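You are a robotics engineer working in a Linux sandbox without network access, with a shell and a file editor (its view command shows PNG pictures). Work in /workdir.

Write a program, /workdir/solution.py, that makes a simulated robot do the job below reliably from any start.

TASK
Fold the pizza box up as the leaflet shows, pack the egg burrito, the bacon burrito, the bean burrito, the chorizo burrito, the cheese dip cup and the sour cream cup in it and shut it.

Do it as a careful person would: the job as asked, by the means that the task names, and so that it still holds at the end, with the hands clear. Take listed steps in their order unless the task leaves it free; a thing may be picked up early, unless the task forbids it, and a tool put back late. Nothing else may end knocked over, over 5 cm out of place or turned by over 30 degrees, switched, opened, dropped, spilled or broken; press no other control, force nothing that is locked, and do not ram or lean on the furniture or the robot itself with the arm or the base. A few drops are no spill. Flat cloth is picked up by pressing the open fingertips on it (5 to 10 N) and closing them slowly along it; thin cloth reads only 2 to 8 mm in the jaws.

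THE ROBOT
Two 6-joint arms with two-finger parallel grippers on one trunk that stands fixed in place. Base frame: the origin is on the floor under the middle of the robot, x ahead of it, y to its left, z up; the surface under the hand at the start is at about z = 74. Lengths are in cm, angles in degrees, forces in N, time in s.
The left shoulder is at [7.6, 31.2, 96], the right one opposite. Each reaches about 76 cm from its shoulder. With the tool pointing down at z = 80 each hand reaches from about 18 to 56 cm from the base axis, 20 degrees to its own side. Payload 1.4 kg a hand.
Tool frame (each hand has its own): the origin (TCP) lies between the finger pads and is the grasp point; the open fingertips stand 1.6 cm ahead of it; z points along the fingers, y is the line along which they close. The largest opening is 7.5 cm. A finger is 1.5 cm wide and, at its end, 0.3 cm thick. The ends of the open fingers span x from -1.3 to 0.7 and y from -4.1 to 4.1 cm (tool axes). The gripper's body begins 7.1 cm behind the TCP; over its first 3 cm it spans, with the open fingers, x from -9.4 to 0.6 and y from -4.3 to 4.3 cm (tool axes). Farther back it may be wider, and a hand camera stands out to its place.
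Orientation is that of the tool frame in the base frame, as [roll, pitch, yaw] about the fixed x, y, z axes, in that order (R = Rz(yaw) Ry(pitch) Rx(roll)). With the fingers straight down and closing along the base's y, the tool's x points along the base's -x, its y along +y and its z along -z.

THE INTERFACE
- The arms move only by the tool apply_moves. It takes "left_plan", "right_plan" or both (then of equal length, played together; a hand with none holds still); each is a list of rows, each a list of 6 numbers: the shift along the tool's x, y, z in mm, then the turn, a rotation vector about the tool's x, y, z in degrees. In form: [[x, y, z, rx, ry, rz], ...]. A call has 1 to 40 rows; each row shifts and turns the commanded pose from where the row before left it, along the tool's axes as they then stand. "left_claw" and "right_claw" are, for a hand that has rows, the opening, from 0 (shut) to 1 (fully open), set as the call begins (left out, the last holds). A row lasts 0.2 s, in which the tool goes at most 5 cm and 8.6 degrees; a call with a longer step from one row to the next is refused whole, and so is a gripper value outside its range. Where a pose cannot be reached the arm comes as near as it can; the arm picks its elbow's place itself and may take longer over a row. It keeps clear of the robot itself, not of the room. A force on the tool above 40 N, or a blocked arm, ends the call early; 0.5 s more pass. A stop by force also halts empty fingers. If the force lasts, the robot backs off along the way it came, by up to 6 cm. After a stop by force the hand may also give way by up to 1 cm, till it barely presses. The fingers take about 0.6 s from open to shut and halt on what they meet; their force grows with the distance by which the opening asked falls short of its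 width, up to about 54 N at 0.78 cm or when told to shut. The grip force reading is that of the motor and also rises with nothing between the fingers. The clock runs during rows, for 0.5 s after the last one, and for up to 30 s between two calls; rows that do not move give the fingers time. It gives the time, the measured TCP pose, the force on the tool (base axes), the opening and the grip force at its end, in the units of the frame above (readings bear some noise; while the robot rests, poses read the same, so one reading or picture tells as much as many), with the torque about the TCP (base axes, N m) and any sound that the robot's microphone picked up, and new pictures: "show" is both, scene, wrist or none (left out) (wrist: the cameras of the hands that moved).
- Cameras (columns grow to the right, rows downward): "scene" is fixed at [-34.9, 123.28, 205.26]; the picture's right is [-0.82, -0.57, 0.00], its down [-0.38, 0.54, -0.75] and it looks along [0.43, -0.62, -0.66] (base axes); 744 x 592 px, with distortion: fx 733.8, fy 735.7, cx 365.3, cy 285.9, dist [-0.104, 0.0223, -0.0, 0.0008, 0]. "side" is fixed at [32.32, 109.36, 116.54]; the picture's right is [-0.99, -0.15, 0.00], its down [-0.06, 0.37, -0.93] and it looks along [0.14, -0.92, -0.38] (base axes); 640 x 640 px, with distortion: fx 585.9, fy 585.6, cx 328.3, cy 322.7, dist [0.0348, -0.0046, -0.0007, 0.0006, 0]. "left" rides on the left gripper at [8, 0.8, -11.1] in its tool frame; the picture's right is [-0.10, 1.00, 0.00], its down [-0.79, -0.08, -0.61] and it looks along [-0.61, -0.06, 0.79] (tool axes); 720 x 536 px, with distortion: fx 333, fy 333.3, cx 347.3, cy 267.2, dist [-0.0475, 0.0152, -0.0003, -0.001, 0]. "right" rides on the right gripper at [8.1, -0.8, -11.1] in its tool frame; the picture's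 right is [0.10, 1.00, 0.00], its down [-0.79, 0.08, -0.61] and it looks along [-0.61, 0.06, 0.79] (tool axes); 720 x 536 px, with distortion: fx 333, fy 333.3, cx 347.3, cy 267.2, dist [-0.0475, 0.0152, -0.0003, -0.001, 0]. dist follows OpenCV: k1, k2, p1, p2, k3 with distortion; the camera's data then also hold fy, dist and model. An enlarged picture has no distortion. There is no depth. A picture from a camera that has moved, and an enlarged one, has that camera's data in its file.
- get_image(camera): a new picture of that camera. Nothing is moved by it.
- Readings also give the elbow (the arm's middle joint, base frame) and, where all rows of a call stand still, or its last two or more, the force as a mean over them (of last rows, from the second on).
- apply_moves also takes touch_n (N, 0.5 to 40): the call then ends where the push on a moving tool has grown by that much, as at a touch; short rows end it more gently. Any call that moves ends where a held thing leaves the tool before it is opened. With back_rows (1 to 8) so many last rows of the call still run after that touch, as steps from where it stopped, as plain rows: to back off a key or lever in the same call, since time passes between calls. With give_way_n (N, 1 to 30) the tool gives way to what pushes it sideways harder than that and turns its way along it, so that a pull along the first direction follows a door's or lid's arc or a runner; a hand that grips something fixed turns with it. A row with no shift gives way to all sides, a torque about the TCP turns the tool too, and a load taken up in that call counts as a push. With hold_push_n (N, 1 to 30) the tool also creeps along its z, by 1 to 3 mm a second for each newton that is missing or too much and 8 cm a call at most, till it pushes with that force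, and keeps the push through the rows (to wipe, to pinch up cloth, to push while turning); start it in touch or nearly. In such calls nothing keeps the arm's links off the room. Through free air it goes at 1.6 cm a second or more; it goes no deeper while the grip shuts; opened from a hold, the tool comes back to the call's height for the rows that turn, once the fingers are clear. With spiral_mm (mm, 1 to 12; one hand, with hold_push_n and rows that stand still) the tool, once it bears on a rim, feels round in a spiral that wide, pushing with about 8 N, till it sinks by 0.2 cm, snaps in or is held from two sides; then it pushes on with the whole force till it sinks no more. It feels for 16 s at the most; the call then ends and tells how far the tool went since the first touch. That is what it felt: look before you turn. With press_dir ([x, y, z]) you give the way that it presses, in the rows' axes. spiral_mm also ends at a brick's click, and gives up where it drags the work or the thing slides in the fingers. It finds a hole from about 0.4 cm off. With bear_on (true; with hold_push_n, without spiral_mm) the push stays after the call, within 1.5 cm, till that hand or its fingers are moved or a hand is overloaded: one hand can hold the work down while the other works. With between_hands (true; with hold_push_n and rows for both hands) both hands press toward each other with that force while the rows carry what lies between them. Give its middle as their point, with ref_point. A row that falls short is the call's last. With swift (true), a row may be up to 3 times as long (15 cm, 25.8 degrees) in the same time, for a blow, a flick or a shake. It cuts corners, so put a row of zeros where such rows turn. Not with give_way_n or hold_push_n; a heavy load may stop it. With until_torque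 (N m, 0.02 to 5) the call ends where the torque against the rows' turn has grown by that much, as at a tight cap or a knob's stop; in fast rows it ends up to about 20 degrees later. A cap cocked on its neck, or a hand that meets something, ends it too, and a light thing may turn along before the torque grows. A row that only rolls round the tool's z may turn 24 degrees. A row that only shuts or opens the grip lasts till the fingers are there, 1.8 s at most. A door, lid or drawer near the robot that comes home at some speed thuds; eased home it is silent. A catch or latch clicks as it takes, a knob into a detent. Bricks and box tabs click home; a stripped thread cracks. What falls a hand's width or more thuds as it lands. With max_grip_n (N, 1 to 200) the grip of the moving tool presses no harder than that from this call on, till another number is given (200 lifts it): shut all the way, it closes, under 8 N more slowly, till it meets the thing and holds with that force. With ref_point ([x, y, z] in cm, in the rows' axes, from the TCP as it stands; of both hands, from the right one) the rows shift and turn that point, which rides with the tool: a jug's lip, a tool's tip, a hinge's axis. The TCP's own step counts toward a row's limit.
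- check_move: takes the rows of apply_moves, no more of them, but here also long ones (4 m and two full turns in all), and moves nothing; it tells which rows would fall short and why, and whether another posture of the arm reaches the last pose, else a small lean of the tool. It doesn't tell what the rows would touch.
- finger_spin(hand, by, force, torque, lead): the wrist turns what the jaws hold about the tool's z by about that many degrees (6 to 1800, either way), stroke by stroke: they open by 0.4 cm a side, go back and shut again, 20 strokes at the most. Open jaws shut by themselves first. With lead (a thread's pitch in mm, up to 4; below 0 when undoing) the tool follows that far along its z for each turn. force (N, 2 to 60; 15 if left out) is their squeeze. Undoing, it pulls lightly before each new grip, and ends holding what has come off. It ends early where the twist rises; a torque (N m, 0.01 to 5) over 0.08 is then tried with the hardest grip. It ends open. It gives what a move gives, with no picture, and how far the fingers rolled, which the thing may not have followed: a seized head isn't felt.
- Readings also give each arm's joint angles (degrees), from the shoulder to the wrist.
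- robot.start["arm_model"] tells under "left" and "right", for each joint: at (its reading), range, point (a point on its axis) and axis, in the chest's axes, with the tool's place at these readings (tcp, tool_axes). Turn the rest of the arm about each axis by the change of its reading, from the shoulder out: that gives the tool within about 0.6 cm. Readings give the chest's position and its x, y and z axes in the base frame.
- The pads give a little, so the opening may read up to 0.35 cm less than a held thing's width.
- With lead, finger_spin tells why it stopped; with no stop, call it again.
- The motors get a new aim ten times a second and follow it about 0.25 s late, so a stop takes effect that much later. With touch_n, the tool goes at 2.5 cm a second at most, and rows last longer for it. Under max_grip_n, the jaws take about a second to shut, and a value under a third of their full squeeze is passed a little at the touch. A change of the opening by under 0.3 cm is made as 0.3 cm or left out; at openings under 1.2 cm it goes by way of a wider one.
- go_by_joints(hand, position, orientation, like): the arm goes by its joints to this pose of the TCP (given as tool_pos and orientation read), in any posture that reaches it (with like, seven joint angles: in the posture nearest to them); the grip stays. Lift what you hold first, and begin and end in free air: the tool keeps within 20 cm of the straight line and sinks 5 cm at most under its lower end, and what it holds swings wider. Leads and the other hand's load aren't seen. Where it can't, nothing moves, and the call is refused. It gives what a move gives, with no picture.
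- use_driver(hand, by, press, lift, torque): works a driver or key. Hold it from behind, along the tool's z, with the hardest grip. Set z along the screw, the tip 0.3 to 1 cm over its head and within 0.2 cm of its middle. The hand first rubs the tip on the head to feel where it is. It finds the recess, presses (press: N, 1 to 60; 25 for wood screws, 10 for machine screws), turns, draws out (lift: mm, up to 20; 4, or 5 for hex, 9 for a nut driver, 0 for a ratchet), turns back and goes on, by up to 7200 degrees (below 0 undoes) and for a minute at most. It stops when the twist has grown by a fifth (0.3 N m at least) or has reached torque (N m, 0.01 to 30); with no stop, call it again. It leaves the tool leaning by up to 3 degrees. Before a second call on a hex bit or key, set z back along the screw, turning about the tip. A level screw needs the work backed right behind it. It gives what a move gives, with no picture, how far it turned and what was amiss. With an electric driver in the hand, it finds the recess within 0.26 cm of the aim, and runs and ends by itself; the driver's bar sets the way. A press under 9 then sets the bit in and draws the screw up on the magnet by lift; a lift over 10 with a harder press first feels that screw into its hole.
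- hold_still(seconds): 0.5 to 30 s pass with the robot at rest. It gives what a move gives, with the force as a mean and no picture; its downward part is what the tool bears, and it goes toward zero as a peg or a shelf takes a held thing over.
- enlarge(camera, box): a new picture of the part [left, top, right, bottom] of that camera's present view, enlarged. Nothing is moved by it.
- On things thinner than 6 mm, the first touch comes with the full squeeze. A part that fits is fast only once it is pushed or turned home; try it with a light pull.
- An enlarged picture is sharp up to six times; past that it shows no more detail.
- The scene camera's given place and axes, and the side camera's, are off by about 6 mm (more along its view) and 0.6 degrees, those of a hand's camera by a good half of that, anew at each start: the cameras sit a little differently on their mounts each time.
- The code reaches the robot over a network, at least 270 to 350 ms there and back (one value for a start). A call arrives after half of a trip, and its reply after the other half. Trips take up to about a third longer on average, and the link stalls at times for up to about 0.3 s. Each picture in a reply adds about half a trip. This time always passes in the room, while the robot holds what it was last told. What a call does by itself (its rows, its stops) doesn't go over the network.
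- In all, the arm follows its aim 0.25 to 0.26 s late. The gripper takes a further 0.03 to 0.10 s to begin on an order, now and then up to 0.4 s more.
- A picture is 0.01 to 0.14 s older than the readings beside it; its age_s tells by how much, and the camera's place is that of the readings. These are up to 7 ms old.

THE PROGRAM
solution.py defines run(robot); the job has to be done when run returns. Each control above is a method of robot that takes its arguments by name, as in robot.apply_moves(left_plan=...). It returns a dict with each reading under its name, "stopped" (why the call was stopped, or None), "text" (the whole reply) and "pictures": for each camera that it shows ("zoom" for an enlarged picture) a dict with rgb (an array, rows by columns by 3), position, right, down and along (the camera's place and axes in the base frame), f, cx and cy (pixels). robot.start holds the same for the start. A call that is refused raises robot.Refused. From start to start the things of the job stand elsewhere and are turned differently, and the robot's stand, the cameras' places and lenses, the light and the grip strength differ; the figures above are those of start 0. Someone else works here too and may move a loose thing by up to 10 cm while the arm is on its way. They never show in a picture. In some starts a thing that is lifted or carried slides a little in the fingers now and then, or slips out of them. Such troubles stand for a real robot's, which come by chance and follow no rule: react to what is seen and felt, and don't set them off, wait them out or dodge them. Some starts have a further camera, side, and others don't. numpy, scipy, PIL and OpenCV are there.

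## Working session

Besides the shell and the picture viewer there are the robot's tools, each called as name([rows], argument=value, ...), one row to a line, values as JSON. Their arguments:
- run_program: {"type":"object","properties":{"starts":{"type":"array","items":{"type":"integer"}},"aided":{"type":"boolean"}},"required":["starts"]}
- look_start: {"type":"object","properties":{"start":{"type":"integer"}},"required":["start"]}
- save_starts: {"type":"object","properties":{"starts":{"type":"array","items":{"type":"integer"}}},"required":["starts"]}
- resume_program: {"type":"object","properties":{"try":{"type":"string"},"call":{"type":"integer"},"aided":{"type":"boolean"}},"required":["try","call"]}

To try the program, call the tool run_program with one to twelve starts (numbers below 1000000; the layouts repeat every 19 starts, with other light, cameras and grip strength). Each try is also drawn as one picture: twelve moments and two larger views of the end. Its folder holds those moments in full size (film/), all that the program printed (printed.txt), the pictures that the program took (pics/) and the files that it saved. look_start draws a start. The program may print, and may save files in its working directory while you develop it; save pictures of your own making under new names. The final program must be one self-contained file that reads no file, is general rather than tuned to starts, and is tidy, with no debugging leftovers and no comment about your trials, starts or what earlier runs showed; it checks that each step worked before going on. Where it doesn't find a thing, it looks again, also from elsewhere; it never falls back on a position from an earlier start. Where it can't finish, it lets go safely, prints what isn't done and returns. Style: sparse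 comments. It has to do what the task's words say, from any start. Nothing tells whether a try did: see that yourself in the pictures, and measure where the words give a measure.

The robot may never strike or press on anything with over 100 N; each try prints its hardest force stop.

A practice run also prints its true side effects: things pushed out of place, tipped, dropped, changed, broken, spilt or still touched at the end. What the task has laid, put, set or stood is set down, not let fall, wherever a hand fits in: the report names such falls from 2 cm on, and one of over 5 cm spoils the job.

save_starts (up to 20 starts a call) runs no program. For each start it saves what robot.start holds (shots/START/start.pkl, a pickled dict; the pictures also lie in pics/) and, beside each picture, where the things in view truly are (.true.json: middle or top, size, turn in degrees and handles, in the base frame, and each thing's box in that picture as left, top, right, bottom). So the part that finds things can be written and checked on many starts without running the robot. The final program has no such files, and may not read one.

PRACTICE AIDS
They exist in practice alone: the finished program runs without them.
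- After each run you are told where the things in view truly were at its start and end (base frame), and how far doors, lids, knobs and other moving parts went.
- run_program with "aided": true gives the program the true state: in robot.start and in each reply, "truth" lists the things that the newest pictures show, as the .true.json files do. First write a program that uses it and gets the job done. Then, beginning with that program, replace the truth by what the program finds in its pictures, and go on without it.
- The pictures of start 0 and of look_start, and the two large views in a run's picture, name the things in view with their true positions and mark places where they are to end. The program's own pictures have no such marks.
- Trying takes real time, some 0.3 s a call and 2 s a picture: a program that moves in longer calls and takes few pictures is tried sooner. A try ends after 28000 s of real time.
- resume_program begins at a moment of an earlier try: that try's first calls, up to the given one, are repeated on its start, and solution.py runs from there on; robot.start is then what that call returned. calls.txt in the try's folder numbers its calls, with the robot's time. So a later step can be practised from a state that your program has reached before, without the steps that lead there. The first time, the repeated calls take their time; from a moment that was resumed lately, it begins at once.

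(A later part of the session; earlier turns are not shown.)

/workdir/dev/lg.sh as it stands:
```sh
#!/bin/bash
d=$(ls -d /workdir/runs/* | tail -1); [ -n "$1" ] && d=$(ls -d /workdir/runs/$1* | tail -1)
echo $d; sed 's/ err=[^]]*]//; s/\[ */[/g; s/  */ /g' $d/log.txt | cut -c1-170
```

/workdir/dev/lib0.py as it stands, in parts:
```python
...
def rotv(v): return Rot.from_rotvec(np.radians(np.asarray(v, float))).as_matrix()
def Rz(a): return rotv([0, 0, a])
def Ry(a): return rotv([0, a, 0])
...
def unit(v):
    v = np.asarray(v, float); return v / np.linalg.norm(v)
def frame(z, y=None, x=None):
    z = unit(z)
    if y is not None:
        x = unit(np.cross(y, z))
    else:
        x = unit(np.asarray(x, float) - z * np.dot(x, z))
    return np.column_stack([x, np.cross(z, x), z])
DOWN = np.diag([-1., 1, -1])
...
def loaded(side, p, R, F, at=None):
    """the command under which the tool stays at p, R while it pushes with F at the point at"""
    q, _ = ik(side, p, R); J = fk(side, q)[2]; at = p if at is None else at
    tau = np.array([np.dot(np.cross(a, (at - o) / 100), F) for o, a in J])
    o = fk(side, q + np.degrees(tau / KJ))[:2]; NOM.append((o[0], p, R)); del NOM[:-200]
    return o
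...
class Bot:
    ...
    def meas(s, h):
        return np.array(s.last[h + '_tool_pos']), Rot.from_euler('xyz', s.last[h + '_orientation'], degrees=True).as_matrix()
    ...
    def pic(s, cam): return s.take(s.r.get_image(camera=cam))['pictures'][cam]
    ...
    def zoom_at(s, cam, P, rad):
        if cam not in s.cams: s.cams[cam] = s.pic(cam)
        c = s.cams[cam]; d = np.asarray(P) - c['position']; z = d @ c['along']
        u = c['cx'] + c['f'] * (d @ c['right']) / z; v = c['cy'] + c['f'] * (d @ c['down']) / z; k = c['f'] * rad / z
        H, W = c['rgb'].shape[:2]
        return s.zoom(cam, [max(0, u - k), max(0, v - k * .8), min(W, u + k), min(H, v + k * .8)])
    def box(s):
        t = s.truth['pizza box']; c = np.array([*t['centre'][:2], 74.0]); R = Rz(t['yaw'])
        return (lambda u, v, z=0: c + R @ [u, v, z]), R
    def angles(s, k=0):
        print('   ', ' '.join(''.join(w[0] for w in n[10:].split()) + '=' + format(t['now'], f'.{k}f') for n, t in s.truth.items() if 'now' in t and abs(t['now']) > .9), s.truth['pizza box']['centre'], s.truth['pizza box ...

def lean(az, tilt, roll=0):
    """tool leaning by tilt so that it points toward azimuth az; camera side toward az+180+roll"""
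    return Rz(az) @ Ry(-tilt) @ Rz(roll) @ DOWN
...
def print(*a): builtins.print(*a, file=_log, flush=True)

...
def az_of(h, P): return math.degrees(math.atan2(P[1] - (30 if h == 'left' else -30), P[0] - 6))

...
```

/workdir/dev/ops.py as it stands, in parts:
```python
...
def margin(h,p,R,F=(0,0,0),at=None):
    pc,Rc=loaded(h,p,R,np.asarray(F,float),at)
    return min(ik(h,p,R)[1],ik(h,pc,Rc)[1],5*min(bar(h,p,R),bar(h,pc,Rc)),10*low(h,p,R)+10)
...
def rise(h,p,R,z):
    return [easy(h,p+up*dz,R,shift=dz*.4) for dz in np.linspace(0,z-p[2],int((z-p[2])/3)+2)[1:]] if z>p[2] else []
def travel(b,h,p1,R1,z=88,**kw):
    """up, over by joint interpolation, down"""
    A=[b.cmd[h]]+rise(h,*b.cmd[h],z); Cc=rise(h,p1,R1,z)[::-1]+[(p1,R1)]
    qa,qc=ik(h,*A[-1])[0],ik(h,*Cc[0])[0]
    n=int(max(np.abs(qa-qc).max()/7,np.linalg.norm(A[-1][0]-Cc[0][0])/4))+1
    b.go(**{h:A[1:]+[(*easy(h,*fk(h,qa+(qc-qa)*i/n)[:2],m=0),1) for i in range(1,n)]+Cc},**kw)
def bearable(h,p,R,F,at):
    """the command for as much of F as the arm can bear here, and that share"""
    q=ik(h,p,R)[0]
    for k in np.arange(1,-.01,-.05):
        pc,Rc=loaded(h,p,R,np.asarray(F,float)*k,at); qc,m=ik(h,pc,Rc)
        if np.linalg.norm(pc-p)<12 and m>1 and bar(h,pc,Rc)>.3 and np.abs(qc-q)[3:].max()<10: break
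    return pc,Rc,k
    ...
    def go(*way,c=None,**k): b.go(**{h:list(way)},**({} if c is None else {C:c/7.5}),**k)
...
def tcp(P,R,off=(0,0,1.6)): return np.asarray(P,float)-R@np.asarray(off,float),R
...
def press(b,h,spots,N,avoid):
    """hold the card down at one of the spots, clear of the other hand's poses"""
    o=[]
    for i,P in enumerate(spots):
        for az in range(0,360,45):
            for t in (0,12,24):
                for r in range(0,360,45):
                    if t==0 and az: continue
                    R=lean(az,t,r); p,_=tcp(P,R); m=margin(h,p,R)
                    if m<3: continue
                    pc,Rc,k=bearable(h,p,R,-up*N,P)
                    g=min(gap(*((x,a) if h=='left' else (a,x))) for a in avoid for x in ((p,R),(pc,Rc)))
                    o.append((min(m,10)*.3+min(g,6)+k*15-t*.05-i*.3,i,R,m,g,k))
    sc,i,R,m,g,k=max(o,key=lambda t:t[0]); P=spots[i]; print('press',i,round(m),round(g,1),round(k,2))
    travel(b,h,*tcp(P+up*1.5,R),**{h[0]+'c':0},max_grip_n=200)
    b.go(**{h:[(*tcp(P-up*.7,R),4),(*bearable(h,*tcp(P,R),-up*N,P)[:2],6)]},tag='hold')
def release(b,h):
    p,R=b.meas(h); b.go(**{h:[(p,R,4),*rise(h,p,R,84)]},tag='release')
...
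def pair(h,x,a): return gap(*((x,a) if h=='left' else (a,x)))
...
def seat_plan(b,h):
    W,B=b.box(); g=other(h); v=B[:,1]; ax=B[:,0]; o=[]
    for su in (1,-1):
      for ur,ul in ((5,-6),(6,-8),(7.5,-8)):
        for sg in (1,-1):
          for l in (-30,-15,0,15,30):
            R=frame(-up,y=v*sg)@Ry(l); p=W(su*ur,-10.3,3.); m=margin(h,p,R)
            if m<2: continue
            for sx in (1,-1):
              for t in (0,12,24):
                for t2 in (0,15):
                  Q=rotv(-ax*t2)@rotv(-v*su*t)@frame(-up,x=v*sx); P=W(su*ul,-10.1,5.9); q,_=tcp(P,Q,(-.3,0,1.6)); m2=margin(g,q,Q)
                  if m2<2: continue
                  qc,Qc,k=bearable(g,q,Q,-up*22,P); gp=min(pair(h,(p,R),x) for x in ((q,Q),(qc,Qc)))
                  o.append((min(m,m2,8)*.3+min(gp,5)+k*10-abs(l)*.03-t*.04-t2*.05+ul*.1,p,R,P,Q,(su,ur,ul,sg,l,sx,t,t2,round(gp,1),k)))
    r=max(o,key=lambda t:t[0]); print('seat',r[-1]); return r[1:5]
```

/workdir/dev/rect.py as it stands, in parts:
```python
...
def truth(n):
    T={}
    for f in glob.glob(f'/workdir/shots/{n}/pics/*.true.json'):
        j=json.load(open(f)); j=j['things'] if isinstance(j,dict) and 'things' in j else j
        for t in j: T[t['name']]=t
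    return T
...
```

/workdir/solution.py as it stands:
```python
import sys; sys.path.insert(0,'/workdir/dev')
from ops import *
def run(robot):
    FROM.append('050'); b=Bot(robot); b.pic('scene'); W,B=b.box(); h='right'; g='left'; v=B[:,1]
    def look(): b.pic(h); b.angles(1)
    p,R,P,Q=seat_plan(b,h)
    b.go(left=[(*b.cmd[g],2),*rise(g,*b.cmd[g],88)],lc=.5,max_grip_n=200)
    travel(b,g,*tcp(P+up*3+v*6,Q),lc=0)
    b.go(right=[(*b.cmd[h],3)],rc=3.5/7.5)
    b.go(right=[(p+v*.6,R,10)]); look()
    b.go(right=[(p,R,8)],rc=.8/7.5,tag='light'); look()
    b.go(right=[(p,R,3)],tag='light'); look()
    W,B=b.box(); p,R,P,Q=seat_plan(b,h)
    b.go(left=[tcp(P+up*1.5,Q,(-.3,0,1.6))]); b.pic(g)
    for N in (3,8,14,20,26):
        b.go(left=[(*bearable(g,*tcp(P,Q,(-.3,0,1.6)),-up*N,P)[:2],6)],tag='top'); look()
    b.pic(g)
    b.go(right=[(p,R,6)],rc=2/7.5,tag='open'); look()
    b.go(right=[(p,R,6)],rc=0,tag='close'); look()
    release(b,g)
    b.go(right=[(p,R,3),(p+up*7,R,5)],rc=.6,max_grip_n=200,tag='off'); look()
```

View /workdir/start0/pics/000_scene.png

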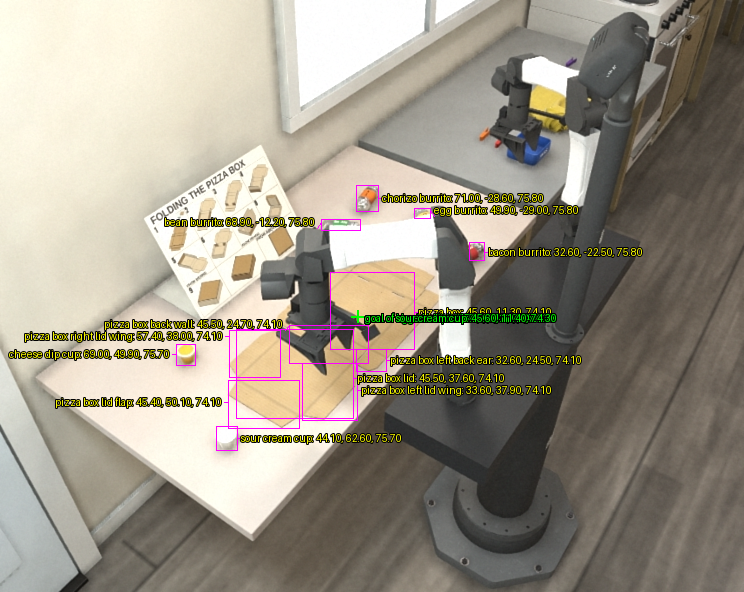

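```bash
cd /workdir; python3 - <<'E'
import json,glob,numpy as np
from collections import defaultdict
D=defaultdict(list)
for s in range(19):
    T={}
    for f in glob.glob(f'shots/{s}/pics/*.true.json'):
        for t in json.load(open(f))['things']: T[t['name']]=t
    if 'pizza box' not in T: continue
    c=np.array(T['pizza box']['centre']); 
    a=np.radians(T['pizza box']['yaw']); 
    R=np.array([[np.cos(a),-np.sin(a),0],[np.sin(a),np.cos(a),0],[0,0,1]])
    for n,t in T.items():
        if 'pivot' in t: D[n].append([*((np.array(t['pivot'])-c)@R)[:2],t['pivot'][2],*((np.array(t['centre'])-c)@R)[:2],*((np.array(t['handles'][0])-c)@R)[:2]])
for n,v in D.items(): print(n,len(v),np.round(np.mean(v,0),2))
print(T['pizza box inner wall'])
E
ls runs/054_start10 runs/054_start10/pics | head -80; bash dev/lg.sh 054
```

```text
runs/054_start10:
calls.txt
data.pkl
film
film.png
log.txt
pics
printed.txt
solution.py
text.txt

runs/054_start10/pics:
198_side.json
198_side.png
199_scene.json
199_scene.png
201_right.json
201_right.png
204_right.json
204_right.png
206_right.json
206_right.png
211_right.json
211_right.png
213_right.json
213_right.png
217_right.json
217_right.png
219_right.json
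219_right.png
224_right.json
224_right.png
226_right.json
226_right.png
229_right.json
229_right.png
/workdir/runs/054_start10
resumed [array([0., 0., 0.]), array([1.5, -0.9, 0.1])]
#2 hard r p=[39.5 -11.4 77.3] F=[1.5 -1.3 -0. ] w=0.85 g=37.4
 iw=110.7 fw=90.2 wt=69.3 rs=91.5 rfe=89.7 ls=88.3 [37.1, -1.8, 74.2] 18.0 0
#4 open r p=[39.1 -11. 78.5] F=[0.6 -0.9 1.7] w=1.97 g=0.1
 TXT ['stopped in row 6 (right hand): the held thing left the tool; the commanded pose is now the measured one']
#5 close r p=[39.2 -11.5 78.4] F=[0. 0. 0.] w=1.46 g=2.2
 iw=106.4 fw=90.1 wt=69.1 rs=91.5 rfe=89.7 bw=1.5 ls=88.3 [36.9, -2.2, 74.5] 18.0 2
 TXT ['stopped in row 5 (right hand): the held thing left the tool; the commanded pose is now the measured one']
#7 drag r p=[39. -11.8 78.3] F=[0. 0. 0.] w=1.16 g=3.4
 iw=107.8 fw=90.0 wt=69.3 rs=91.4 rfe=89.6 bw=1.2 ls=88.3 [36.4, -2.3, 74.5] 20.0 1
#9 ease r p=[39.1 -11.8 78.3] F=[-0.1 0.1 0.1] w=1.12 g=3.3
#10 open r p=[39.8 -11.3 78.8] F=[-0.4 -0.1 0.2] w=2.04 g=0.0
#11 close r p=[39.7 -11.5 78.8] F=[-0.2 0.2 0.3] w=1.02 g=9.1
 iw=108.8 fw=89.9 wt=69.4 rs=91.6 rfe=89.6 bw=1.3 ls=88.2 [36.3, -2.3, 74.5] 20.0 1
#13 drag r p=[39.9 -11.4 77.7] F=[-0.4 0.5 -15. ] w=1.05 g=10.3
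 iw=109.0 fw=89.9 wt=69.4 rs=91.6 rfe=89.6 ls=88.2 [36.1, -2.1, 74.2] 21.0 1
#15 ease r p=[39.8 -11.5 78.2] F=[-0.6 0.2 -2.6] w=1.02 g=9.1
#16 open r p=[39.6 -11.1 78.3] F=[0.1 -0.7 2.3] w=2.04 g=1.6
#17 close r p=[39.6 -11.5 78.3] F=[-0.2 0.2 2.3] w=0.92 g=10.9
 iw=110.6 fw=90.0 wt=69.4 rs=91.6 rfe=89.6 ls=88.3 [36.1, -2.3, 74.3] 20.0 1
#19 drag r p=[39.8 -11.6 77.2] F=[-0.2 0.7 -18.7] w=0.99 g=13.3
 iw=110.4 fw=90.0 wt=69.6 rs=91.6 rfe=89.6 ls=88.3 [35.9, -2.2, 74.2] 21.0 1
#21 ease r p=[39.8 -11.6 77.4] F=[-0.3 0.3 -1.4] w=0.92 g=11.1
#22 open r p=[39.6 -11.2 78.3] F=[-0.2 -0.5 2.4] w=2.01 g=1.9
#23 close r p=[39.7 -11.5 78.3] F=[-0.3 0.1 2.3] w=0.92 g=23.1
 iw=110.6 fw=90.0 wt=69.5 rs=91.6 rfe=89.6 ls=88.3 [36.0, -2.4, 74.3] 20.0 1
#25 drag r p=[39.8 -11.6 77.5] F=[-0.3 0.9 -26. ] w=0.92 g=22.6
 iw=110.3 fw=90.0 wt=69.7 rs=91.6 rfe=89.6 ls=88.3 [35.9, -2.3, 74.2] 21.0 0
#27 ease r p=[39.7 -11.6 78. ] F=[-0.4 0.3 -2.5] w=0.88 g=22.1
#28 off r p=[39.8 -11.3 84. ] F=[-0.2 -0.1 1.8] w=4.49 g=0.0
 iw=71.2 fw=87.4 wt=63.6 rs=91.7 rfe=89.5 ls=86.4 [36.0, -2.4, 74.2] 20.0 1Traceback (most recent call last):
  File "<stdin>", line 13, in <module>
KeyError: 'handles'
```

```bash
cd /workdir; bash dev/lg.sh 050 | grep -v '^#' | cut -c1-130; python3 - <<'E'
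import json,glob,numpy as np
from collections import defaultdict
D=defaultdict(list)
for s in range(19):
    T={}
    for f in glob.glob(f'/workdir/shots/{s}/pics/*.true.json'):
        for t in json.load(open(f))['things']: T[t['name']]=t
    if 'pizza box' not in T: continue
    c=np.array(T['pizza box']['centre']); 
    a=np.radians(T['pizza box']['yaw']); 
    R=np.array([[np.cos(a),-np.sin(a),0],[np.sin(a),np.cos(a),0],[0,0,1]])
    for n,t in T.items():
        if 'pivot' in t: D[n].append([*((np.array(t['pivot'])-c)@R)[:2],t['pivot'][2],*((np.array(t['centre'])-c)@R)[:2],t['centre'][2]])
for n,v in D.items(): print(n,len(v),np.round(np.mean(v,0),2))
print(T['pizza box inner wall'])
E
tail -5 runs/054_start10/printed.txt | cut -c1-1500
```

```text
/workdir/runs/050_start10
resumed [array([-1.8, 1.3, -1.2]), array([0.4, -0.3, 0.3])]
 ls=85 iw=5 wt=6 fw=90 rfe=92 lfe=90 [37.9, -2.1, 74.1] 17.0 0
 gap 1.4 arms 10.8 at #6 upright row 0 [array([24., 4., 75.])]
 ls=92 iw=13 wt=59 fw=90 rfe=118 lfe=90 [38.3, -2.1, 74.1] 16.0 0
 ls=92 iw=12 wt=61 fw=90 rfe=119 lfe=90 [38.3, -1.9, 74.1] 16.0 0
grip 1 51 6.3 1.0 1 -28
 ls=92 iw=11 wt=70 fw=90 rfe=90 lfe=90 rs=91 [38.3, -1.5, 74.2] 15.0 0
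 ls=92 iw=10 wt=71 fw=90 rfe=90 lfe=90 rs=92 [37.5, -1.2, 74.1] 18.0 0
 ls=92 iw=40 wt=79 fw=90 rfe=90 lfe=90 rs=92 [37.5, -1.2, 74.1] 18.0 0
 ls=92 iw=73 wt=84 fw=90 rfe=90 lfe=90 rs=92 [37.4, -1.3, 74.1] 18.0 0
 ls=92 iw=80 wt=84 fw=90 rfe=90 lfe=90 rs=92 [37.3, -1.4, 74.1] 18.0 0
 ls=92 iw=86 wt=80 fw=90 rfe=90 lfe=90 rs=92 [37.2, -1.8, 74.2] 18.0 0
 ls=92 iw=91 wt=77 fw=90 rfe=90 lfe=90 rs=92 [37.1, -1.8, 74.1] 18.0 0
 ls=92 iw=51 wt=71 fw=90 rfe=90 lfe=90 rs=92 [37.1, -1.8, 74.1] 18.0 0
pizza box left lid wing 15 [ -9.72  26.32  74.1  -11.91  26.69  74.1 ]
pizza box lid flap 13 [-4.000e-02  3.647e+01  7.410e+01 -5.000e-02  3.878e+01  7.410e+01]
pizza box lid 17 [-1.000e-02  1.616e+01  7.410e+01 -5.000e-02  2.634e+01  7.410e+01]
pizza box left back ear 12 [-12.98  10.31  74.1  -12.92  13.25  74.1 ]
pizza box back wall 14 [-2.000e-02  1.066e+01  7.410e+01 -1.000e-02  1.343e+01  7.410e+01]
pizza box right lid wing 15 [ 9.67 26.34 74.1  11.86 26.7  74.1 ]
pizza box right back ear 9 [12.97 10.31 74.1  12.89 13.25 74.1 ]
pizza box right side 3 [1.014e+01 2.000e-02 7.410e+01 1.291e+01 1.000e-02 7.410e+01]
pizza box left side 8 [-1.015e+01 -4.000e-02  7.410e+01 -1.294e+01 -3.000e-02  7.410e+01]
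pizza box front wall 8 [ 4.000e-02 -1.066e+01  7.410e+01  3.000e-02 -1.340e+01  7.410e+01]
pizza box inner wall 12 [-1.000e-02 -1.684e+01  7.411e+01  2.000e-02 -1.955e+01  7.411e+01]
pizza box left front ear 10 [-12.96 -10.34  74.1  -12.87 -13.27  74.1 ]
pizza box wall top 9 [ 3.000e-02 -1.614e+01  7.411e+01  3.000e-02 -1.651e+01  7.411e+01]
pizza box right front ear 1 [ 12.97 -10.21  74.1   12.97 -13.16  74.1 ]
{'name': 'pizza box inner wall', 'centre': [35.2, -27.1, 74.1], 'handles': [[35.5, -29.0, 74.1]], 'moves': 'turns', 'axis': [-0.99, -0.17, 0.0], 'pivot': [34.7, -24.4, 74.1], 'now': -0.0, 'shut_open': [90.0, 0.0]}
```

```bash
cd /workdir; python3 - <<'E'
s=open('dev/ops.py').read()
s=s.replace("for ur,ul in ((5,-6),(6,-8),(7.5,-8)):","for ur,ul in ((5,-6),(7.5,-6),(7.5,-8)):").replace("for t in (0,12,24):\n                for t2 in (0,15):","for t in (0,12,24,36):\n                for t2 in (0,15,30):").replace("o.append((min(m,m2,8)*.3+min(gp,5)+k*10","o.append((min(m,m2,8)*.3+3*min(gp,1.5)+k*10")
open('dev/ops.py','w').write(s)
E
cat dev/dry.py; python3 dev/dry.py 10 37.2 -1.8 18; cat /tmp/dry/log.txt | cut -c1-150 | grep -v '^  *\[' | head -40
```

```text
import sys,pickle,json,glob,os,runpy,numpy as np
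from scipy.spatial.transform import Rotation as Rot
os.makedirs('/tmp/dry',exist_ok=True); os.chdir('/tmp/dry')
n=sys.argv[1]
class Mock:
    Refused=Exception
    def __init__(s):
        s.start=pickle.load(open(f'/workdir/shots/{n}/start.pkl','rb')); T={}; s.c={}; s.k=0
        for f in glob.glob(f'/workdir/shots/{n}/pics/*.true.json'):
            j=json.load(open(f)); j=j['things'] if isinstance(j,dict) and 'things' in j else j
            for t in j: T[t['name']]=t
        for k in ['left side','right side','left front ear','right front ear','left back ear','right back ear','front wall','wall top','inner wall','back wall','lid','left lid wing','right lid wing','lid flap']: T['pizza box '+k]=dict(name='pizza box '+k,now=90)
        if len(sys.argv)>2: x,y,a=map(float,sys.argv[2:5]); T['pizza box'].update(centre=[x,y,74.1],yaw=a)
        s.start['truth']=list(T.values()); s.r=dict(s.start); s.r['left_wrist_torque']=s.r['right_wrist_torque']=[0,0,0]; s.r['left_gripper_force']=s.r['right_gripper_force']=10; s.r['text']=''; s.r['stopped']=None
    def apply_moves(s,**k):
        s.r=dict(s.r)
        for h in('left','right'):
            p,R=s.c.get(h) or (np.array(s.r[h+'_tool_pos']),Rot.from_euler('xyz',s.r[h+'_orientation'],degrees=True).as_matrix())
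            for r in k.get(h+'_plan',[]):
                assert np.linalg.norm(r[:3])<=50 and np.linalg.norm(r[3:])<=8.6,('step',h,r)
                p=p+R@np.array(r[:3])/10; R=R@Rot.from_rotvec(r[3:],degrees=True).as_matrix()
            s.c[h]=(p,R)
            if h+'_plan' not in k: continue
            for o,pn,Rn in sys.modules['lib0'].NOM[::-1]:
                if np.linalg.norm(o-p)<.02: p,R=pn.copy(),Rn; break
            p=p+[0,0,max(0,74.2-(p+1.6*R[:,2])[2])]
            s.r[h+'_tool_pos']=list(p); s.r[h+'_orientation']=list(Rot.from_matrix(R).as_euler('xyz',degrees=True))
            s.k+=1; s.r[h+'_wrist_torque']=R@[(-1)**s.k*.8,0,0]
            if h+'_claw' in k: s.r[h+'_gripper_width']=k[h+'_claw']*7.5 or (5.3 if k.get('max_grip_n',99)<20 else 0)
        return s.r
    def get_image(s,camera): return dict(s.r,pictures={camera:s.start['pictures'].get(camera,s.start['pictures']['scene'])})
    def enlarge(s,camera,box): return dict(s.r,pictures={'zoom':None})
    def hold_still(s,seconds): return s.r
runpy.run_path('/workdir/solution.py')['run'](Mock()); print('dry ok')
dry ok
seat (-1, 7.5, -6, 1, -30, 1, 12, 30, np.float64(3.2), np.float64(0.8999999999999999))
#2  l p=[36.9 46.1 95.2] err=[0. 0. 0.] F=[ 0. -0.  0.] w=3.75 g=10
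#3  l p=[44.2 -3.  84.3] err=[0. 0. 0.] F=[ 0.  0. -0.] w=0 g=10
#4  r p=[ 27.3 -57.9  95.4] err=[0. 0. 0.] F=[ 0. -0.  0.] w=3.5 g=10
   gap 2.0 arms 20.9 at #5  row 6 [array([ 30., -37.,  87.])]
   gap 0.7 arms 18.0 at #5  row 7 [array([ 30., -34.,  86.])]
   gap -0.3 arms 15.2 at #5  row 8 [array([ 31., -31.,  84.])]
#5  r p=[ 33.1 -13.3  77. ] err=[0. 0. 0.] F=[-0. -0.  0.] w=3.5 g=10
    rlw=90.0 lf=90.0 l=90.0 rbe=90.0 llw=90.0 bw=90.0 lfe=90.0 ls=90.0 rs=90.0 rfe=90.0 lbe=90.0 fw=90.0 wt=90.0 iw=90.0 [37.2, -1.8, 74.1] 18.0 0
#7 light r p=[ 33.2 -13.9  77. ] err=[0. 0. 0.] F=[ 40.5 -69.3 -26.5] w=0.8 g=10
    rlw=90.0 lf=90.0 l=90.0 rbe=90.0 llw=90.0 bw=90.0 lfe=90.0 ls=90.0 rs=90.0 rfe=90.0 lbe=90.0 fw=90.0 wt=90.0 iw=90.0 [37.2, -1.8, 74.1] 18.0 0
#9 light r p=[ 33.2 -13.9  77. ] err=[0. 0. 0.] F=[ 40.5 -69.3 -26.5] w=0.8 g=10
    rlw=90.0 lf=90.0 l=90.0 rbe=90.0 llw=90.0 bw=90.0 lfe=90.0 ls=90.0 rs=90.0 rfe=90.0 lbe=90.0 fw=90.0 wt=90.0 iw=90.0 [37.2, -1.8, 74.1] 18.0 0
seat (-1, 7.5, -6, 1, -30, 1, 12, 30, np.float64(3.2), np.float64(0.8999999999999999))
#11  l p=[46.  -8.5 82.6] err=[0. 0. 0.] F=[-0.  0.  0.] w=0 g=10
#13 top l p=[46.  -8.5 81.1] err=[ 0.5 -0.8  1.5] F=[-0.  0. -3.] w=0 g=10
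    rlw=90.0 lf=90.0 l=90.0 rbe=90.0 llw=90.0 bw=90.0 lfe=90.0 ls=90.0 rs=90.0 rfe=90.0 lbe=90.0 fw=90.0 wt=90.0 iw=90.0 [37.2, -1.8, 74.1] 18.0 0
#15 top l p=[46.  -8.5 81.1] err=[ 1.5 -2.2  4. ] F=[-0.   0.1 -8. ] w=0 g=10
    rlw=90.0 lf=90.0 l=90.0 rbe=90.0 llw=90.0 bw=90.0 lfe=90.0 ls=90.0 rs=90.0 rfe=90.0 lbe=90.0 fw=90.0 wt=90.0 iw=90.0 [37.2, -1.8, 74.1] 18.0 0
#17 top l p=[46.  -8.5 81.1] err=[ 2.8 -4.   6.7] F=[ -0.1   0.1 -14.1] w=0 g=10
    rlw=90.0 lf=90.0 l=90.0 rbe=90.0 llw=90.0 bw=90.0 lfe=90.0 ls=90.0 rs=90.0 rfe=90.0 lbe=90.0 fw=90.0 wt=90.0 iw=90.0 [37.2, -1.8, 74.1] 18.0 0
#19 top l p=[46.  -8.5 81.1] err=[ 4.3 -5.8  9.2] F=[ -0.1   0.2 -20.1] w=0 g=10
    rlw=90.0 lf=90.0 l=90.0 rbe=90.0 llw=90.0 bw=90.0 lfe=90.0 ls=90.0 rs=90.0 rfe=90.0 lbe=90.0 fw=90.0 wt=90.0 iw=90.0 [37.2, -1.8, 74.1] 18.0 0
#21 top l p=[46.  -8.5 81.1] err=[ 4.1 -5.7  9. ] F=[ -0.1   0.2 -19.6] w=0 g=10
    rlw=90.0 lf=90.0 l=90.0 rbe=90.0 llw=90.0 bw=90.0 lfe=90.0 ls=90.0 rs=90.0 rfe=90.0 lbe=90.0 fw=90.0 wt=90.0 iw=90.0 [37.2, -1.8, 74.1] 18.0 0
#24 open r p=[ 33.2 -13.9  77. ] err=[0. 0. 0.] F=[  23.3 -118.7   13.6] w=2.0 g=10
    rlw=90.0 lf=90.0 l=90.0 rbe=90.0 llw=90.0 bw=90.0 lfe=90.0 ls=90.0 rs=90.0 rfe=90.0 lbe=90.0 fw=90.0 wt=90.0 iw=90.0 [37.2, -1.8, 74.1] 18.0 0
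#26 close r p=[ 33.2 -13.9  77. ] err=[0. 0. 0.] F=[ 45.6 -54.8 -38.3] w=0 g=10
    rlw=90.0 lf=90.0 l=90.0 rbe=90.0 llw=90.0 bw=90.0 lfe=90.0 ls=90.0 rs=90.0 rfe=90.0 lbe=90.0 fw=90.0 wt=90.0 iw=90.0 [37.2, -1.8, 74.1] 18.0 0
#28 release l p=[46.  -8.5 84. ] err=[0. 0. 0.] F=[0. 0. 0.] w=0 g=10
#29 off r p=[ 33.2 -13.9  84. ] err=[0. 0. 0.] F=[-0. -0.  0.] w=4.5 g=10
    rlw=90.0 lf=90.0 l=90.0 rbe=90.0 llw=90.0 bw=90.0 lfe=90.0 ls=90.0 rs=90.0 rfe=90.0 lbe=90.0 fw=90.0 wt=90.0 iw=90.0 [37.2, -1.8, 74.1] 18.0 0
```

```bash
cd /workdir; cat > solution.py <<'E'
import sys; sys.path.insert(0,'/workdir/dev')
from ops import *
def run(robot):
    FROM.append('050'); b=Bot(robot); b.pic('scene'); W,B=b.box(); h='right'; g='left'; v=B[:,1]
    def look():
        b.pic(h); b.angles(1)
        if b.truth['pizza box wall top']['now']>80 and b.truth['pizza box inner wall']['now']>88: print('IN'); return True
    p,R=b.cmd[h]; done=False
    for c in (.95,.89,.85,.81,.77):
        b.go(right=[(p,R,3)],rc=1.5/7.5,max_grip_n=200)
        b.go(right=[(p,R,6)],rc=c/7.5,tag='light'); b.go(right=[(p,R,2)]); 
        if look(): done=True; break
        b.go(right=[(*loaded(h,p,R,-up*8),4)],tag='drag')
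        if look(): done=True; break
    if not done:
        p,R,P,Q=seat_plan(b,h)
        b.go(left=[(*b.cmd[g],2),*rise(g,*b.cmd[g],88)],lc=.5,max_grip_n=200)
        travel(b,g,*tcp(P+up*3+v*6,Q),lc=0)
        b.go(right=[(*b.meas(h),3)],rc=3.5/7.5); b.go(right=[(*b.meas(h),2)])
        b.go(right=[(p+v*.6,R,10)]); look()
        b.go(right=[(p,R,8)],rc=.9/7.5,tag='light'); look()
        b.go(right=[(p,R,3)],tag='light'); look()
        W,B=b.box(); p,R,P,Q=seat_plan(b,h)
        b.go(left=[tcp(P+up*1.5,Q,(-.3,0,1.6))]); b.pic(g)
        for N in (4,12,20):
            b.go(left=[(*bearable(g,*tcp(P,Q,(-.3,0,1.6)),-up*N,P)[:2],6)],tag='top'); look()
        b.pic(g)
        b.go(right=[(p,R,6)],rc=2/7.5,tag='open'); look()
        for c in (.9,.6,0):
            b.go(right=[(p,R,6)],rc=c/7.5,tag='close'); look()
        release(b,g)
    p,R=b.meas(h)
    b.go(right=[(p,R,3)],rc=.6,max_grip_n=200); b.go(right=[(p+up*7,R,5)],tag='off'); look()
E
python3 dev/dry.py 10 37.2 -1.8 18
```

```text
Traceback (most recent call last):
  File "/workdir/dev/dry.py", line 34, in <module>
    runpy.run_path('/workdir/solution.py')['run'](Mock()); print('dry ok')
    ~~~~~~~~~~~~~~~~~~~~~~~~~~~~~~~~~~~~~~~~~~~~~^^^^^^^^
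  File "/workdir/solution.py", line 33, in run
    b.go(right=[(p,R,3)],rc=.6,max_grip_n=200); b.go(right=[(p+up*7,R,5)],tag='off'); look()
                                                ~~~~^^^^^^^^^^^^^^^^^^^^^^^^^^^^^^^^
  File "/workdir/dev/lib0.py", line 98, in go
    if m[1] < 0: raise RuntimeError(f'REACH {h} {np.round(m[0])} {m[1]:.1f} {tag}')
                 ^^^^^^^^^^^^^^^^^^^^^^^^^^^^^^^^^^^^^^^^^^^^^^^^^^^^^^^^^^^^^^^^^^
RuntimeError: REACH right [-47.  25.  64.  90.  90. -47.] -2.1 off
```

resume_program(try="050_start10", call=160, aided=true)

```text
start 10: the program crashed; ended at 342 s after 33 calls; force stops 0; side effects: order box front is still touched; order box inner is still touched; picture: runs/055_start10/film.png
truly, at the start (base frame, cm): pizza box middle [39.1, -0.7, 74.1], turned 25.0 degrees; egg burrito middle [30.6, -44.4, 75.8], turned -110.0 degrees; pizza box inside top [39.0, -0.6, 74.3], turned 25.0 degrees; bacon burrito middle [26.3, -29.7, 75.8], turned 110.0 degrees; bean burrito middle [58.6, -35.5, 75.8], turned 59.0 degrees; chorizo burrito middle [43.3, -40.5, 75.8], turned 118.0 degrees; cheese dip cup middle [61.8, 28.2, 75.7], turned -179.0 degrees; sour cream cup middle [72.3, 32.2, 75.7], turned -144.0 degrees; pizza box right lid wing middle [38.5, 28.5, 74.1], turned to 0.0 degrees (shut 90.0, open 0.0); pizza box lid flap middle [22.6, 34.4, 74.1], turned to 0.0 degrees (shut 90.0, open 0.0); pizza box lid middle [27.9, 23.1, 74.1], turned to 0.0 degrees (shut 90.0, open 0.0); pizza box right back ear middle [45.2, 16.7, 74.1], turned to 0.0 degrees (shut 90.0, open 0.0); pizza box left lid wing middle [17.0, 18.4, 74.1], turned to 0.0 degrees (shut 90.0, open 0.0); pizza box back wall middle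 [33.4, 11.4, 74.1], turned to -0.0 degrees (shut 90.0, open 0.0); peg tin middle [38.0, -94.0, 76.2], turned -90.0 degrees; pizza box left front ear middle [33.1, -18.2, 74.1], turned to -0.0 degrees (shut 90.0, open 0.0)
truly, at the end (base frame, cm): pizza box middle [36.6, -2.4, 74.1], turned 18.0 degrees; egg burrito middle [30.6, -44.4, 75.8], turned -110.0 degrees; pizza box inside top [36.6, -2.2, 74.3], turned 18.0 degrees; bacon burrito middle [26.3, -29.7, 75.8], turned 110.0 degrees; bean burrito middle [58.6, -35.5, 75.8], turned 59.0 degrees; chorizo burrito middle [43.3, -40.5, 75.8], turned 118.0 degrees; cheese dip cup middle [61.8, 28.2, 75.7], turned -179.0 degrees; sour cream cup middle [72.3, 32.2, 75.7], turned -144.0 degrees; pizza box front wall middle [39.9, -12.5, 76.9], turned to 90.0 degrees (shut 90.0, open 0.0); pizza box inner wall middle [39.7, -11.9, 77.2], turned to 110.6 degrees (shut 90.0, open 0.0); pizza box wall top middle [39.8, -12.2, 79.8], turned to 69.5 degrees (shut 90.0, open 0.0); pizza box right front ear middle [46.6, -10.0, 76.8], turned to 89.6 degrees (shut 90.0, open 0.0); pizza box right side middle [46.2, 0.7, 76.9], turned to 91.5 degrees (shut 90.0, open 0.0); pizza box left side middle [26.9, -5.5, 76.9], turned to 88.3 degrees (shut 90.0, open 0.0); pizza box right back ear middle [42.1, 13.4, 76.9], turned to -0.0 degrees (shut 90.0, open 0.0); pizza box back wall middle [32.5, 10.4, 74.2], turned to 0.1 degrees (shut 90.0, open 0.0)
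truly, parts that move: pizza box right lid wing turns from 90 (shut) to 0 (open) degrees: 0 at the start, 0 to 0 on the way, 0 at the end; pizza box lid flap turns from 90 (shut) to 0 (open) degrees: 0 at the start, 0 to 0 on the way, 0 at the end; pizza box lid turns from 90 (shut) to 0 (open) degrees: 0 at the start, 0 to 0 on the way, 0 at the end; pizza box right back ear turns from 90 (shut) to 0 (open) degrees: 0 at the start, 0 to 0 on the way, -0 at the end; pizza box left lid wing turns from 90 (shut) to 0 (open) degrees: 0 at the start, 0 to 0 on the way, 0 at the end; pizza box back wall turns from 90 (shut) to 0 (open) degrees: -0 at the start, -0 to 1.1 on the way, 0.1 at the end; pizza box left front ear turns from 90 (shut) to 0 (open) degrees: -0 at the start, -0 to -0 on the way, -0 at the end; pizza box inner wall turns from 90 (shut) to 0 (open) degrees: 85.9 at the start, 85.9 to 110.6 on the way, 110.6 at the end
Traceback (most recent call last):
  File "solution.py", line 18, in run
    travel(b,g,*tcp(P+up*3+v*6,Q),lc=0)
    ~~~~~~^^^^^^^^^^^^^^^^^^^^^^^^^^^^^
  File "/workdir/dev/ops.py", line 25, in travel
    b.go(**{h:A[1:]+[(*easy(h,*fk(h,qa+(qc-qa)*i/n)[:2],m=0),1) for i in range(1,n)]+Cc},**kw)
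    ~~~~^^^^^^^^^^^^^^^^^^^^^^^^^^^^^^^^^^^^^^^^^^^^^^^^^^^^^^^^^^^^^^^^^^^^^^^^^^^^^^^^^^^^^^
  File "/workdir/dev/lib0.py", line 118, in go
    if 'out of reach' in s.last['text']: raise RuntimeError('SHORT ' + tag)
                                         ^^^^^^^^^^^^^^^^^^^^^^^^^^^^^^^^^^
RuntimeError: SHORT
```

```bash
cd /workdir; bash dev/lg.sh
```

```text
/workdir/runs/055_start10
resumed [array([0., 0., 0.]), array([1.5, -0.9, 0.1])]
#2 r p=[39.4 -11.1 77.3] F=[1.7 -1.8 0.1] w=1.77 g=19.2
 TXT ['stopped in row 2 (right hand): the held thing left the tool; the commanded pose is now the measured one']
#3 light r p=[39.4 -11.5 77.3] F=[0. 0. 0.] w=1.29 g=0.1
#4 r p=[40.2 -11.6 77.5] F=[0.9 -0.8 -0.4] w=0.92 g=21.6
 iw=109.5 fw=90.1 wt=69.5 rs=91.5 rfe=89.7 ls=88.3 [36.7, -2.1, 74.3] 19.0 1
#6 drag r p=[40.3 -11.5 76.7] F=[0.2 -1.2 -5.2] w=1.05 g=6.7
 iw=109.7 fw=90.0 wt=69.1 rs=91.5 rfe=89.6 ls=88.3 [36.7, -2.1, 74.3] 19.0 1
#8 r p=[40.3 -11.6 77.2] F=[0.7 -1. 1. ] w=1.5 g=0.6
#9 light r p=[40.3 -11.7 77.2] F=[0.8 -0.7 0.7] w=0.95 g=8.0
#10 r p=[40.3 -11.7 77.2] F=[0.8 -0.7 0.7] w=0.95 g=8.6
 iw=110.5 fw=90.0 wt=69.5 rs=91.6 rfe=89.6 bw=1.1 ls=88.3 [36.6, -2.3, 74.4] 19.0 1
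#12 drag r p=[40.4 -11.6 76.7] F=[0.1 -1.1 -5.4] w=0.99 g=8.7
 iw=110.5 fw=90.0 wt=69.5 rs=91.6 rfe=89.6 ls=88.3 [36.6, -2.2, 74.3] 19.0 1
#14 r p=[40.2 -11.7 76.9] F=[0.8 -0.9 1.9] w=1.5 g=1.1
#15 light r p=[40.3 -11.7 77. ] F=[0.7 -0.8 1.8] w=0.95 g=10.0
#16 r p=[40.3 -11.8 77. ] F=[0.7 -0.7 1.7] w=0.95 g=10.0
 iw=110.5 fw=90.0 wt=69.6 rs=91.6 rfe=89.6 ls=88.3 [36.6, -2.3, 74.4] 19.0 1
#18 drag r p=[40.3 -11.7 76.6] F=[0.2 -0.9 -4.7] w=0.95 g=11.4
 iw=110.5 fw=90.0 wt=69.6 rs=91.6 rfe=89.6 ls=88.3 [36.6, -2.2, 74.3] 19.0 1
#20 r p=[40.3 -11.7 77.1] F=[0.9 -0.8 1.2] w=1.5 g=0.9
#21 light r p=[40.4 -11.8 77.1] F=[0.7 -0.6 1.3] w=0.95 g=11.1
#22 r p=[40.4 -11.8 77.1] F=[0.7 -0.6 1.2] w=0.95 g=11.2
 iw=110.5 fw=90.0 wt=69.5 rs=91.6 rfe=89.6 ls=88.3 [36.6, -2.3, 74.4] 19.0 1
#24 drag r p=[40.4 -11.7 76.8] F=[0.4 -0.8 -5.6] w=0.95 g=10.7
 iw=110.5 fw=90.0 wt=69.5 rs=91.6 rfe=89.6 ls=88.3 [36.6, -2.3, 74.3] 19.0 1
#26 r p=[40.4 -11.7 77.2] F=[0.9 -0.8 1. ] w=1.46 g=0.4
#27 light r p=[40.4 -11.7 77.2] F=[0.8 -0.6 1. ] w=0.95 g=12.2
#28 r p=[40.4 -11.7 77.2] F=[0.9 -0.6 1. ] w=0.95 g=12.0
 iw=110.6 fw=90.0 wt=69.5 rs=91.6 rfe=89.6 ls=88.3 [36.5, -2.4, 74.4] 19.0 1
#30 drag r p=[40.5 -11.7 76.9] F=[0.5 -0.7 -5.9] w=0.95 g=11.8
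 iw=110.6 fw=90.0 wt=69.5 rs=91.6 rfe=89.6 ls=88.3 [36.5, -2.3, 74.3] 19.0 1
seat (-1, 7.5, -8, 1, -15, 1, 12, 30, np.float64(2.5), np.float64(0.8999999999999999))
#32 l p=[44.3 8.8 88.1] F=[0.3 -0.1 -0.4] w=3.77 g=0.1
 gap 2.3 arms 2.3 at #33 row 3 [array([46., 2., 88.])]
 gap 0.9 arms 0.9 at #33 row 4 [array([46., 0., 88.])]
 gap -0.3 arms -0.3 at #33 row 5 [array([46., -1., 88.])]
 gap -1.5 arms -1.5 at #33 row 6 [array([46., -3., 88.])]
 TXT ['left hand out of reach, approached as far as the arm can: row 5 (row 5: the arm would meet the other arm; short by 0.5 cm and 1.0 degrees)']
```

```bash
cd /workdir; cat dev/rect.py dev/top.py; grep -l zoom runs/*/pics/* 2>/dev/null | head; ls runs/*/pics/*zoom*.png | awk -F/ '{print $2}' | uniq -c
```

```text
import sys,pickle,json,glob,numpy as np,cv2
sys.path.insert(0,'/workdir/dev')
from top import project
def truth(n):
    T={}
    for f in glob.glob(f'/workdir/shots/{n}/pics/*.true.json'):
        j=json.load(open(f)); j=j['things'] if isinstance(j,dict) and 'things' in j else j
        for t in j: T[t['name']]=t
    return T
def rect(c,cen,yaw,u0,u1,v0,v1,s,z=74.28):
    U,V=np.meshgrid(np.arange(u0,u1,1/s),np.arange(v1,v0,-1/s)); a=np.radians(yaw)
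    P=np.stack([cen[0]+U*np.cos(a)-V*np.sin(a),cen[1]+U*np.sin(a)+V*np.cos(a),U*0+z],-1)
    uv,d=project(c,P); uv[d<1]=-9
    return cv2.remap(c['rgb'],uv[...,0].astype('f4'),uv[...,1].astype('f4'),cv2.INTER_CUBIC)
import numpy as np,cv2,pickle
def project(c,P):
    d=P-c['position']; z=d@c['along']; x=d@c['right']/z; y=d@c['down']/z
    k=c.get('dist',np.zeros(5)); r2=x*x+y*y; g=1+k[0]*r2+k[1]*r2*r2
    xd=x*g+2*k[2]*x*y+k[3]*(r2+2*x*x); yd=y*g+k[2]*(r2+2*y*y)+2*k[3]*x*y
    return np.stack([c['cx']+c['f']*xd,c['cy']+c.get('fy',c['f'])*yd],-1),z
def topview(c,x0=0,x1=100,y0=-75,y1=75,s=3.2,z=74.1):
    X,Y=np.meshgrid(np.arange(x1,x0,-1/s),np.arange(y1,y0,-1/s),indexing='ij')
    uv,d=project(c,np.stack([X,Y,X*0+z],-1)); uv[d<1]=-9
    return cv2.remap(c['rgb'],uv[...,0].astype('f4'),uv[...,1].astype('f4'),cv2.INTER_LINEAR)
if __name__=='__main__':
    ims=[]
    for i in range(19):
        S=pickle.load(open(f'/workdir/shots/{i}/start.pkl','rb'))
        im=topview(S['pictures']['scene'])[...,::-1].copy()
        for x in range(0,101,20): cv2.line(im,(0,int((100-x)*3.2)),(480,int((100-x)*3.2)),(255,100,0),1)
        for y in range(-60,61,20): cv2.line(im,(int((75-y)*3.2),0),(int((75-y)*3.2),320),(255,100,0),1)
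        cv2.putText(im,str(i),(5,25),0,.9,(0,0,255),2); ims.append(im)
    ims.append(im*0)
    cv2.imwrite('/tmp/a.png',np.vstack([np.hstack(ims[r*4:r*4+4]) for r in range(5)]))
      5 002_start6
      2 003_start0
      9 004_start0
      7 005_start0
      9 006_start0
      9 007_start0
      9 008_start0
      4 009_start0
      8 010_start0
      8 011_start0
      4 012_start0
      6 013_start0
     10 015_start0
      2 027_start0
      7 029_start4
```

```bash
cd /workdir; cat > solution.py <<'E'
import sys; sys.path.insert(0,'/workdir/dev')
from ops import *
def run(robot):
    FROM.append('050'); b=Bot(robot); b.pic('scene'); W,B=b.box(); h='right'; g='left'; v=B[:,1]
    def look(): b.pic(h); b.angles(1)
    p,R=b.cmd[h]
    b.go(left=[(*b.cmd[g],2),*rise(g,*b.cmd[g],88)],lc=.5,max_grip_n=200)
    Q=rotv(-B[:,0]*35)@frame(-up,y=v)@Ry(0)
    Q=Rz(az_of(g,W(3,3)))@DOWN
    best=None
    for az in range(0,360,15):
        for t in range(0,61,10):
            for r in range(0,360,15):
                Q=lean(az,t,r); al=Q@[-.61,-.06,.79]
                for T in (W(5.5,-10,0)+v*13+up*11,):
                    P=T-Q@[8,.8,-11.1]; d=unit(W(5.5,-10,0)-T); dl=Q.T@d
                    if P[2]<77 or dl[0]<-.35 and abs(dl[1])<.45 or d@al<.78 or margin(g,P,Q)<4 or pair(g,(P,Q),b.meas(h))<1.5: continue
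                    if best is None or d@al>best[0]: best=(d@al,P,Q)
    print(best)
    travel(b,g,best[1],best[2],lc=1)
    for c in (None,0):
        if c is not None: b.go(right=[(p,R,8)],rc=c,max_grip_n=200)
        look(); W,B=b.box(); b.cams[g]=b.pic(g); b.zoom_at(g,W(5.5,-10,.3),3); b.zoom_at('side',W(-5.5,-10,.3),8)
E
python3 dev/dry.py 10 37.2 -1.8 18; head -3 /tmp/dry/log.txt
```

```text
dry ok
#2  l p=[36.9 46.1 95.2] err=[0. 0. 0.] F=[ 0. -0.  0.] w=3.75 g=10
(np.float64(0.9545044546946567), array([41.49588497, -8.5530706 , 77.25222198]), array([[ 0.70710678,  0.45451948,  0.54167522],
       [ 0.70710678, -0.45451948, -0.54167522],
```

```bash
cd /workdir; sed -i 's/+v\*13+up\*11,/+v*17+up*14,/; s/if P\[2\]<77 /if P[2]<81 /' solution.py; python3 dev/dry.py 10 37.2 -1.8 18; head -3 /tmp/dry/log.txt
```

```text
dry ok
#2  l p=[36.9 46.1 95.2] err=[0. 0. 0.] F=[ 0. -0.  0.] w=3.75 g=10
(np.float64(0.9549609670010478), array([44.73618839, -5.10530756, 82.35434894]), array([[-0.46650635,  0.875     ,  0.12940952],
       [ 0.7410254 ,  0.46650635, -0.48296291],
```

resume_program(try="050_start10", call=160, aided=true)

```text
start 10: the program ran to its end; ended at 316 s after 12 calls; force stops 0; side effects: order box front is still touched; order box inner is still touched; order box right side is still touched; picture: runs/056_start10/film.png
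truly, at the start (base frame, cm): pizza box middle [39.1, -0.7, 74.1], turned 25.0 degrees; egg burrito middle [30.6, -44.4, 75.8], turned -110.0 degrees; pizza box inside top [39.0, -0.6, 74.3], turned 25.0 degrees; bacon burrito middle [26.3, -29.7, 75.8], turned 110.0 degrees; bean burrito middle [58.6, -35.5, 75.8], turned 59.0 degrees; chorizo burrito middle [43.3, -40.5, 75.8], turned 118.0 degrees; cheese dip cup middle [61.8, 28.2, 75.7], turned -179.0 degrees; sour cream cup middle [72.3, 32.2, 75.7], turned -144.0 degrees; pizza box right lid wing middle [38.5, 28.5, 74.1], turned to 0.0 degrees (shut 90.0, open 0.0); pizza box lid flap middle [22.6, 34.4, 74.1], turned to 0.0 degrees (shut 90.0, open 0.0); pizza box lid middle [27.9, 23.1, 74.1], turned to 0.0 degrees (shut 90.0, open 0.0); pizza box right back ear middle [45.2, 16.7, 74.1], turned to 0.0 degrees (shut 90.0, open 0.0); pizza box left lid wing middle [17.0, 18.4, 74.1], turned to 0.0 degrees (shut 90.0, open 0.0); pizza box back wall middle [33.4, 11.4, 74.1], turned to -0.0 degrees (shut 90.0, open 0.0); peg tin middle [38.0, -94.0, 76.2], turned -90.0 degrees; pizza box left front ear middle [33.1, -18.2, 74.1], turned to -0.0 degrees (shut 90.0, open 0.0)
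truly, at the end (base frame, cm): pizza box middle [36.6, -2.1, 74.3], turned 19.0 degrees; egg burrito middle [30.6, -44.4, 75.8], turned -110.0 degrees; pizza box inside top [36.6, -1.9, 74.5], turned 19.0 degrees; bacon burrito middle [26.3, -29.7, 75.8], turned 110.0 degrees; bean burrito middle [58.6, -35.5, 75.8], turned 59.0 degrees; chorizo burrito middle [43.3, -40.5, 75.8], turned 118.0 degrees; cheese dip cup middle [61.8, 28.2, 75.7], turned -179.0 degrees; sour cream cup middle [72.3, 32.2, 75.7], turned -144.0 degrees; pizza box inner wall middle [39.9, -11.5, 77.4], turned to 109.2 degrees (shut 90.0, open 0.0); pizza box front wall middle [40.1, -12.1, 77.2], turned to 90.4 degrees (shut 90.0, open 0.0); pizza box right side middle [46.2, 1.2, 77.0], turned to 91.3 degrees (shut 90.0, open 0.0); pizza box wall top middle [40.0, -11.8, 80.0], turned to 70.9 degrees (shut 90.0, open 0.0); pizza box left front ear middle [33.1, -14.2, 77.3], turned to 89.9 degrees (shut 90.0, open 0.0); pizza box right front ear middle [46.8, -9.5, 77.0], turned to 89.9 degrees (shut 90.0, open 0.0); pizza box right back ear middle [41.9, 13.8, 76.9], turned to -0.0 degrees (shut 90.0, open 0.0); pizza box left side middle [27.0, -5.4, 77.3], turned to 88.4 degrees (shut 90.0, open 0.0)
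truly, parts that move: pizza box right lid wing turns from 90 (shut) to 0 (open) degrees: 0 at the start, 0 to 0 on the way, 0 at the end; pizza box lid flap turns from 90 (shut) to 0 (open) degrees: 0 at the start, 0 to 0 on the way, 0 at the end; pizza box lid turns from 90 (shut) to 0 (open) degrees: 0 at the start, 0 to 0 on the way, 0 at the end; pizza box right back ear turns from 90 (shut) to 0 (open) degrees: 0 at the start, 0 to 0 on the way, -0 at the end; pizza box left lid wing turns from 90 (shut) to 0 (open) degrees: 0 at the start, 0 to 0 on the way, 0 at the end; pizza box back wall turns from 90 (shut) to 0 (open) degrees: -0 at the start, -0 to 0.3 on the way, 0.3 at the end; pizza box left front ear turns from 90 (shut) to 0 (open) degrees: -0 at the start, -0 to 89.9 on the way, 89.9 at the end; pizza box inner wall turns from 90 (shut) to 0 (open) degrees: 85.9 at the start, 85.9 to 109.3 on the way, 109.2 at the end
```

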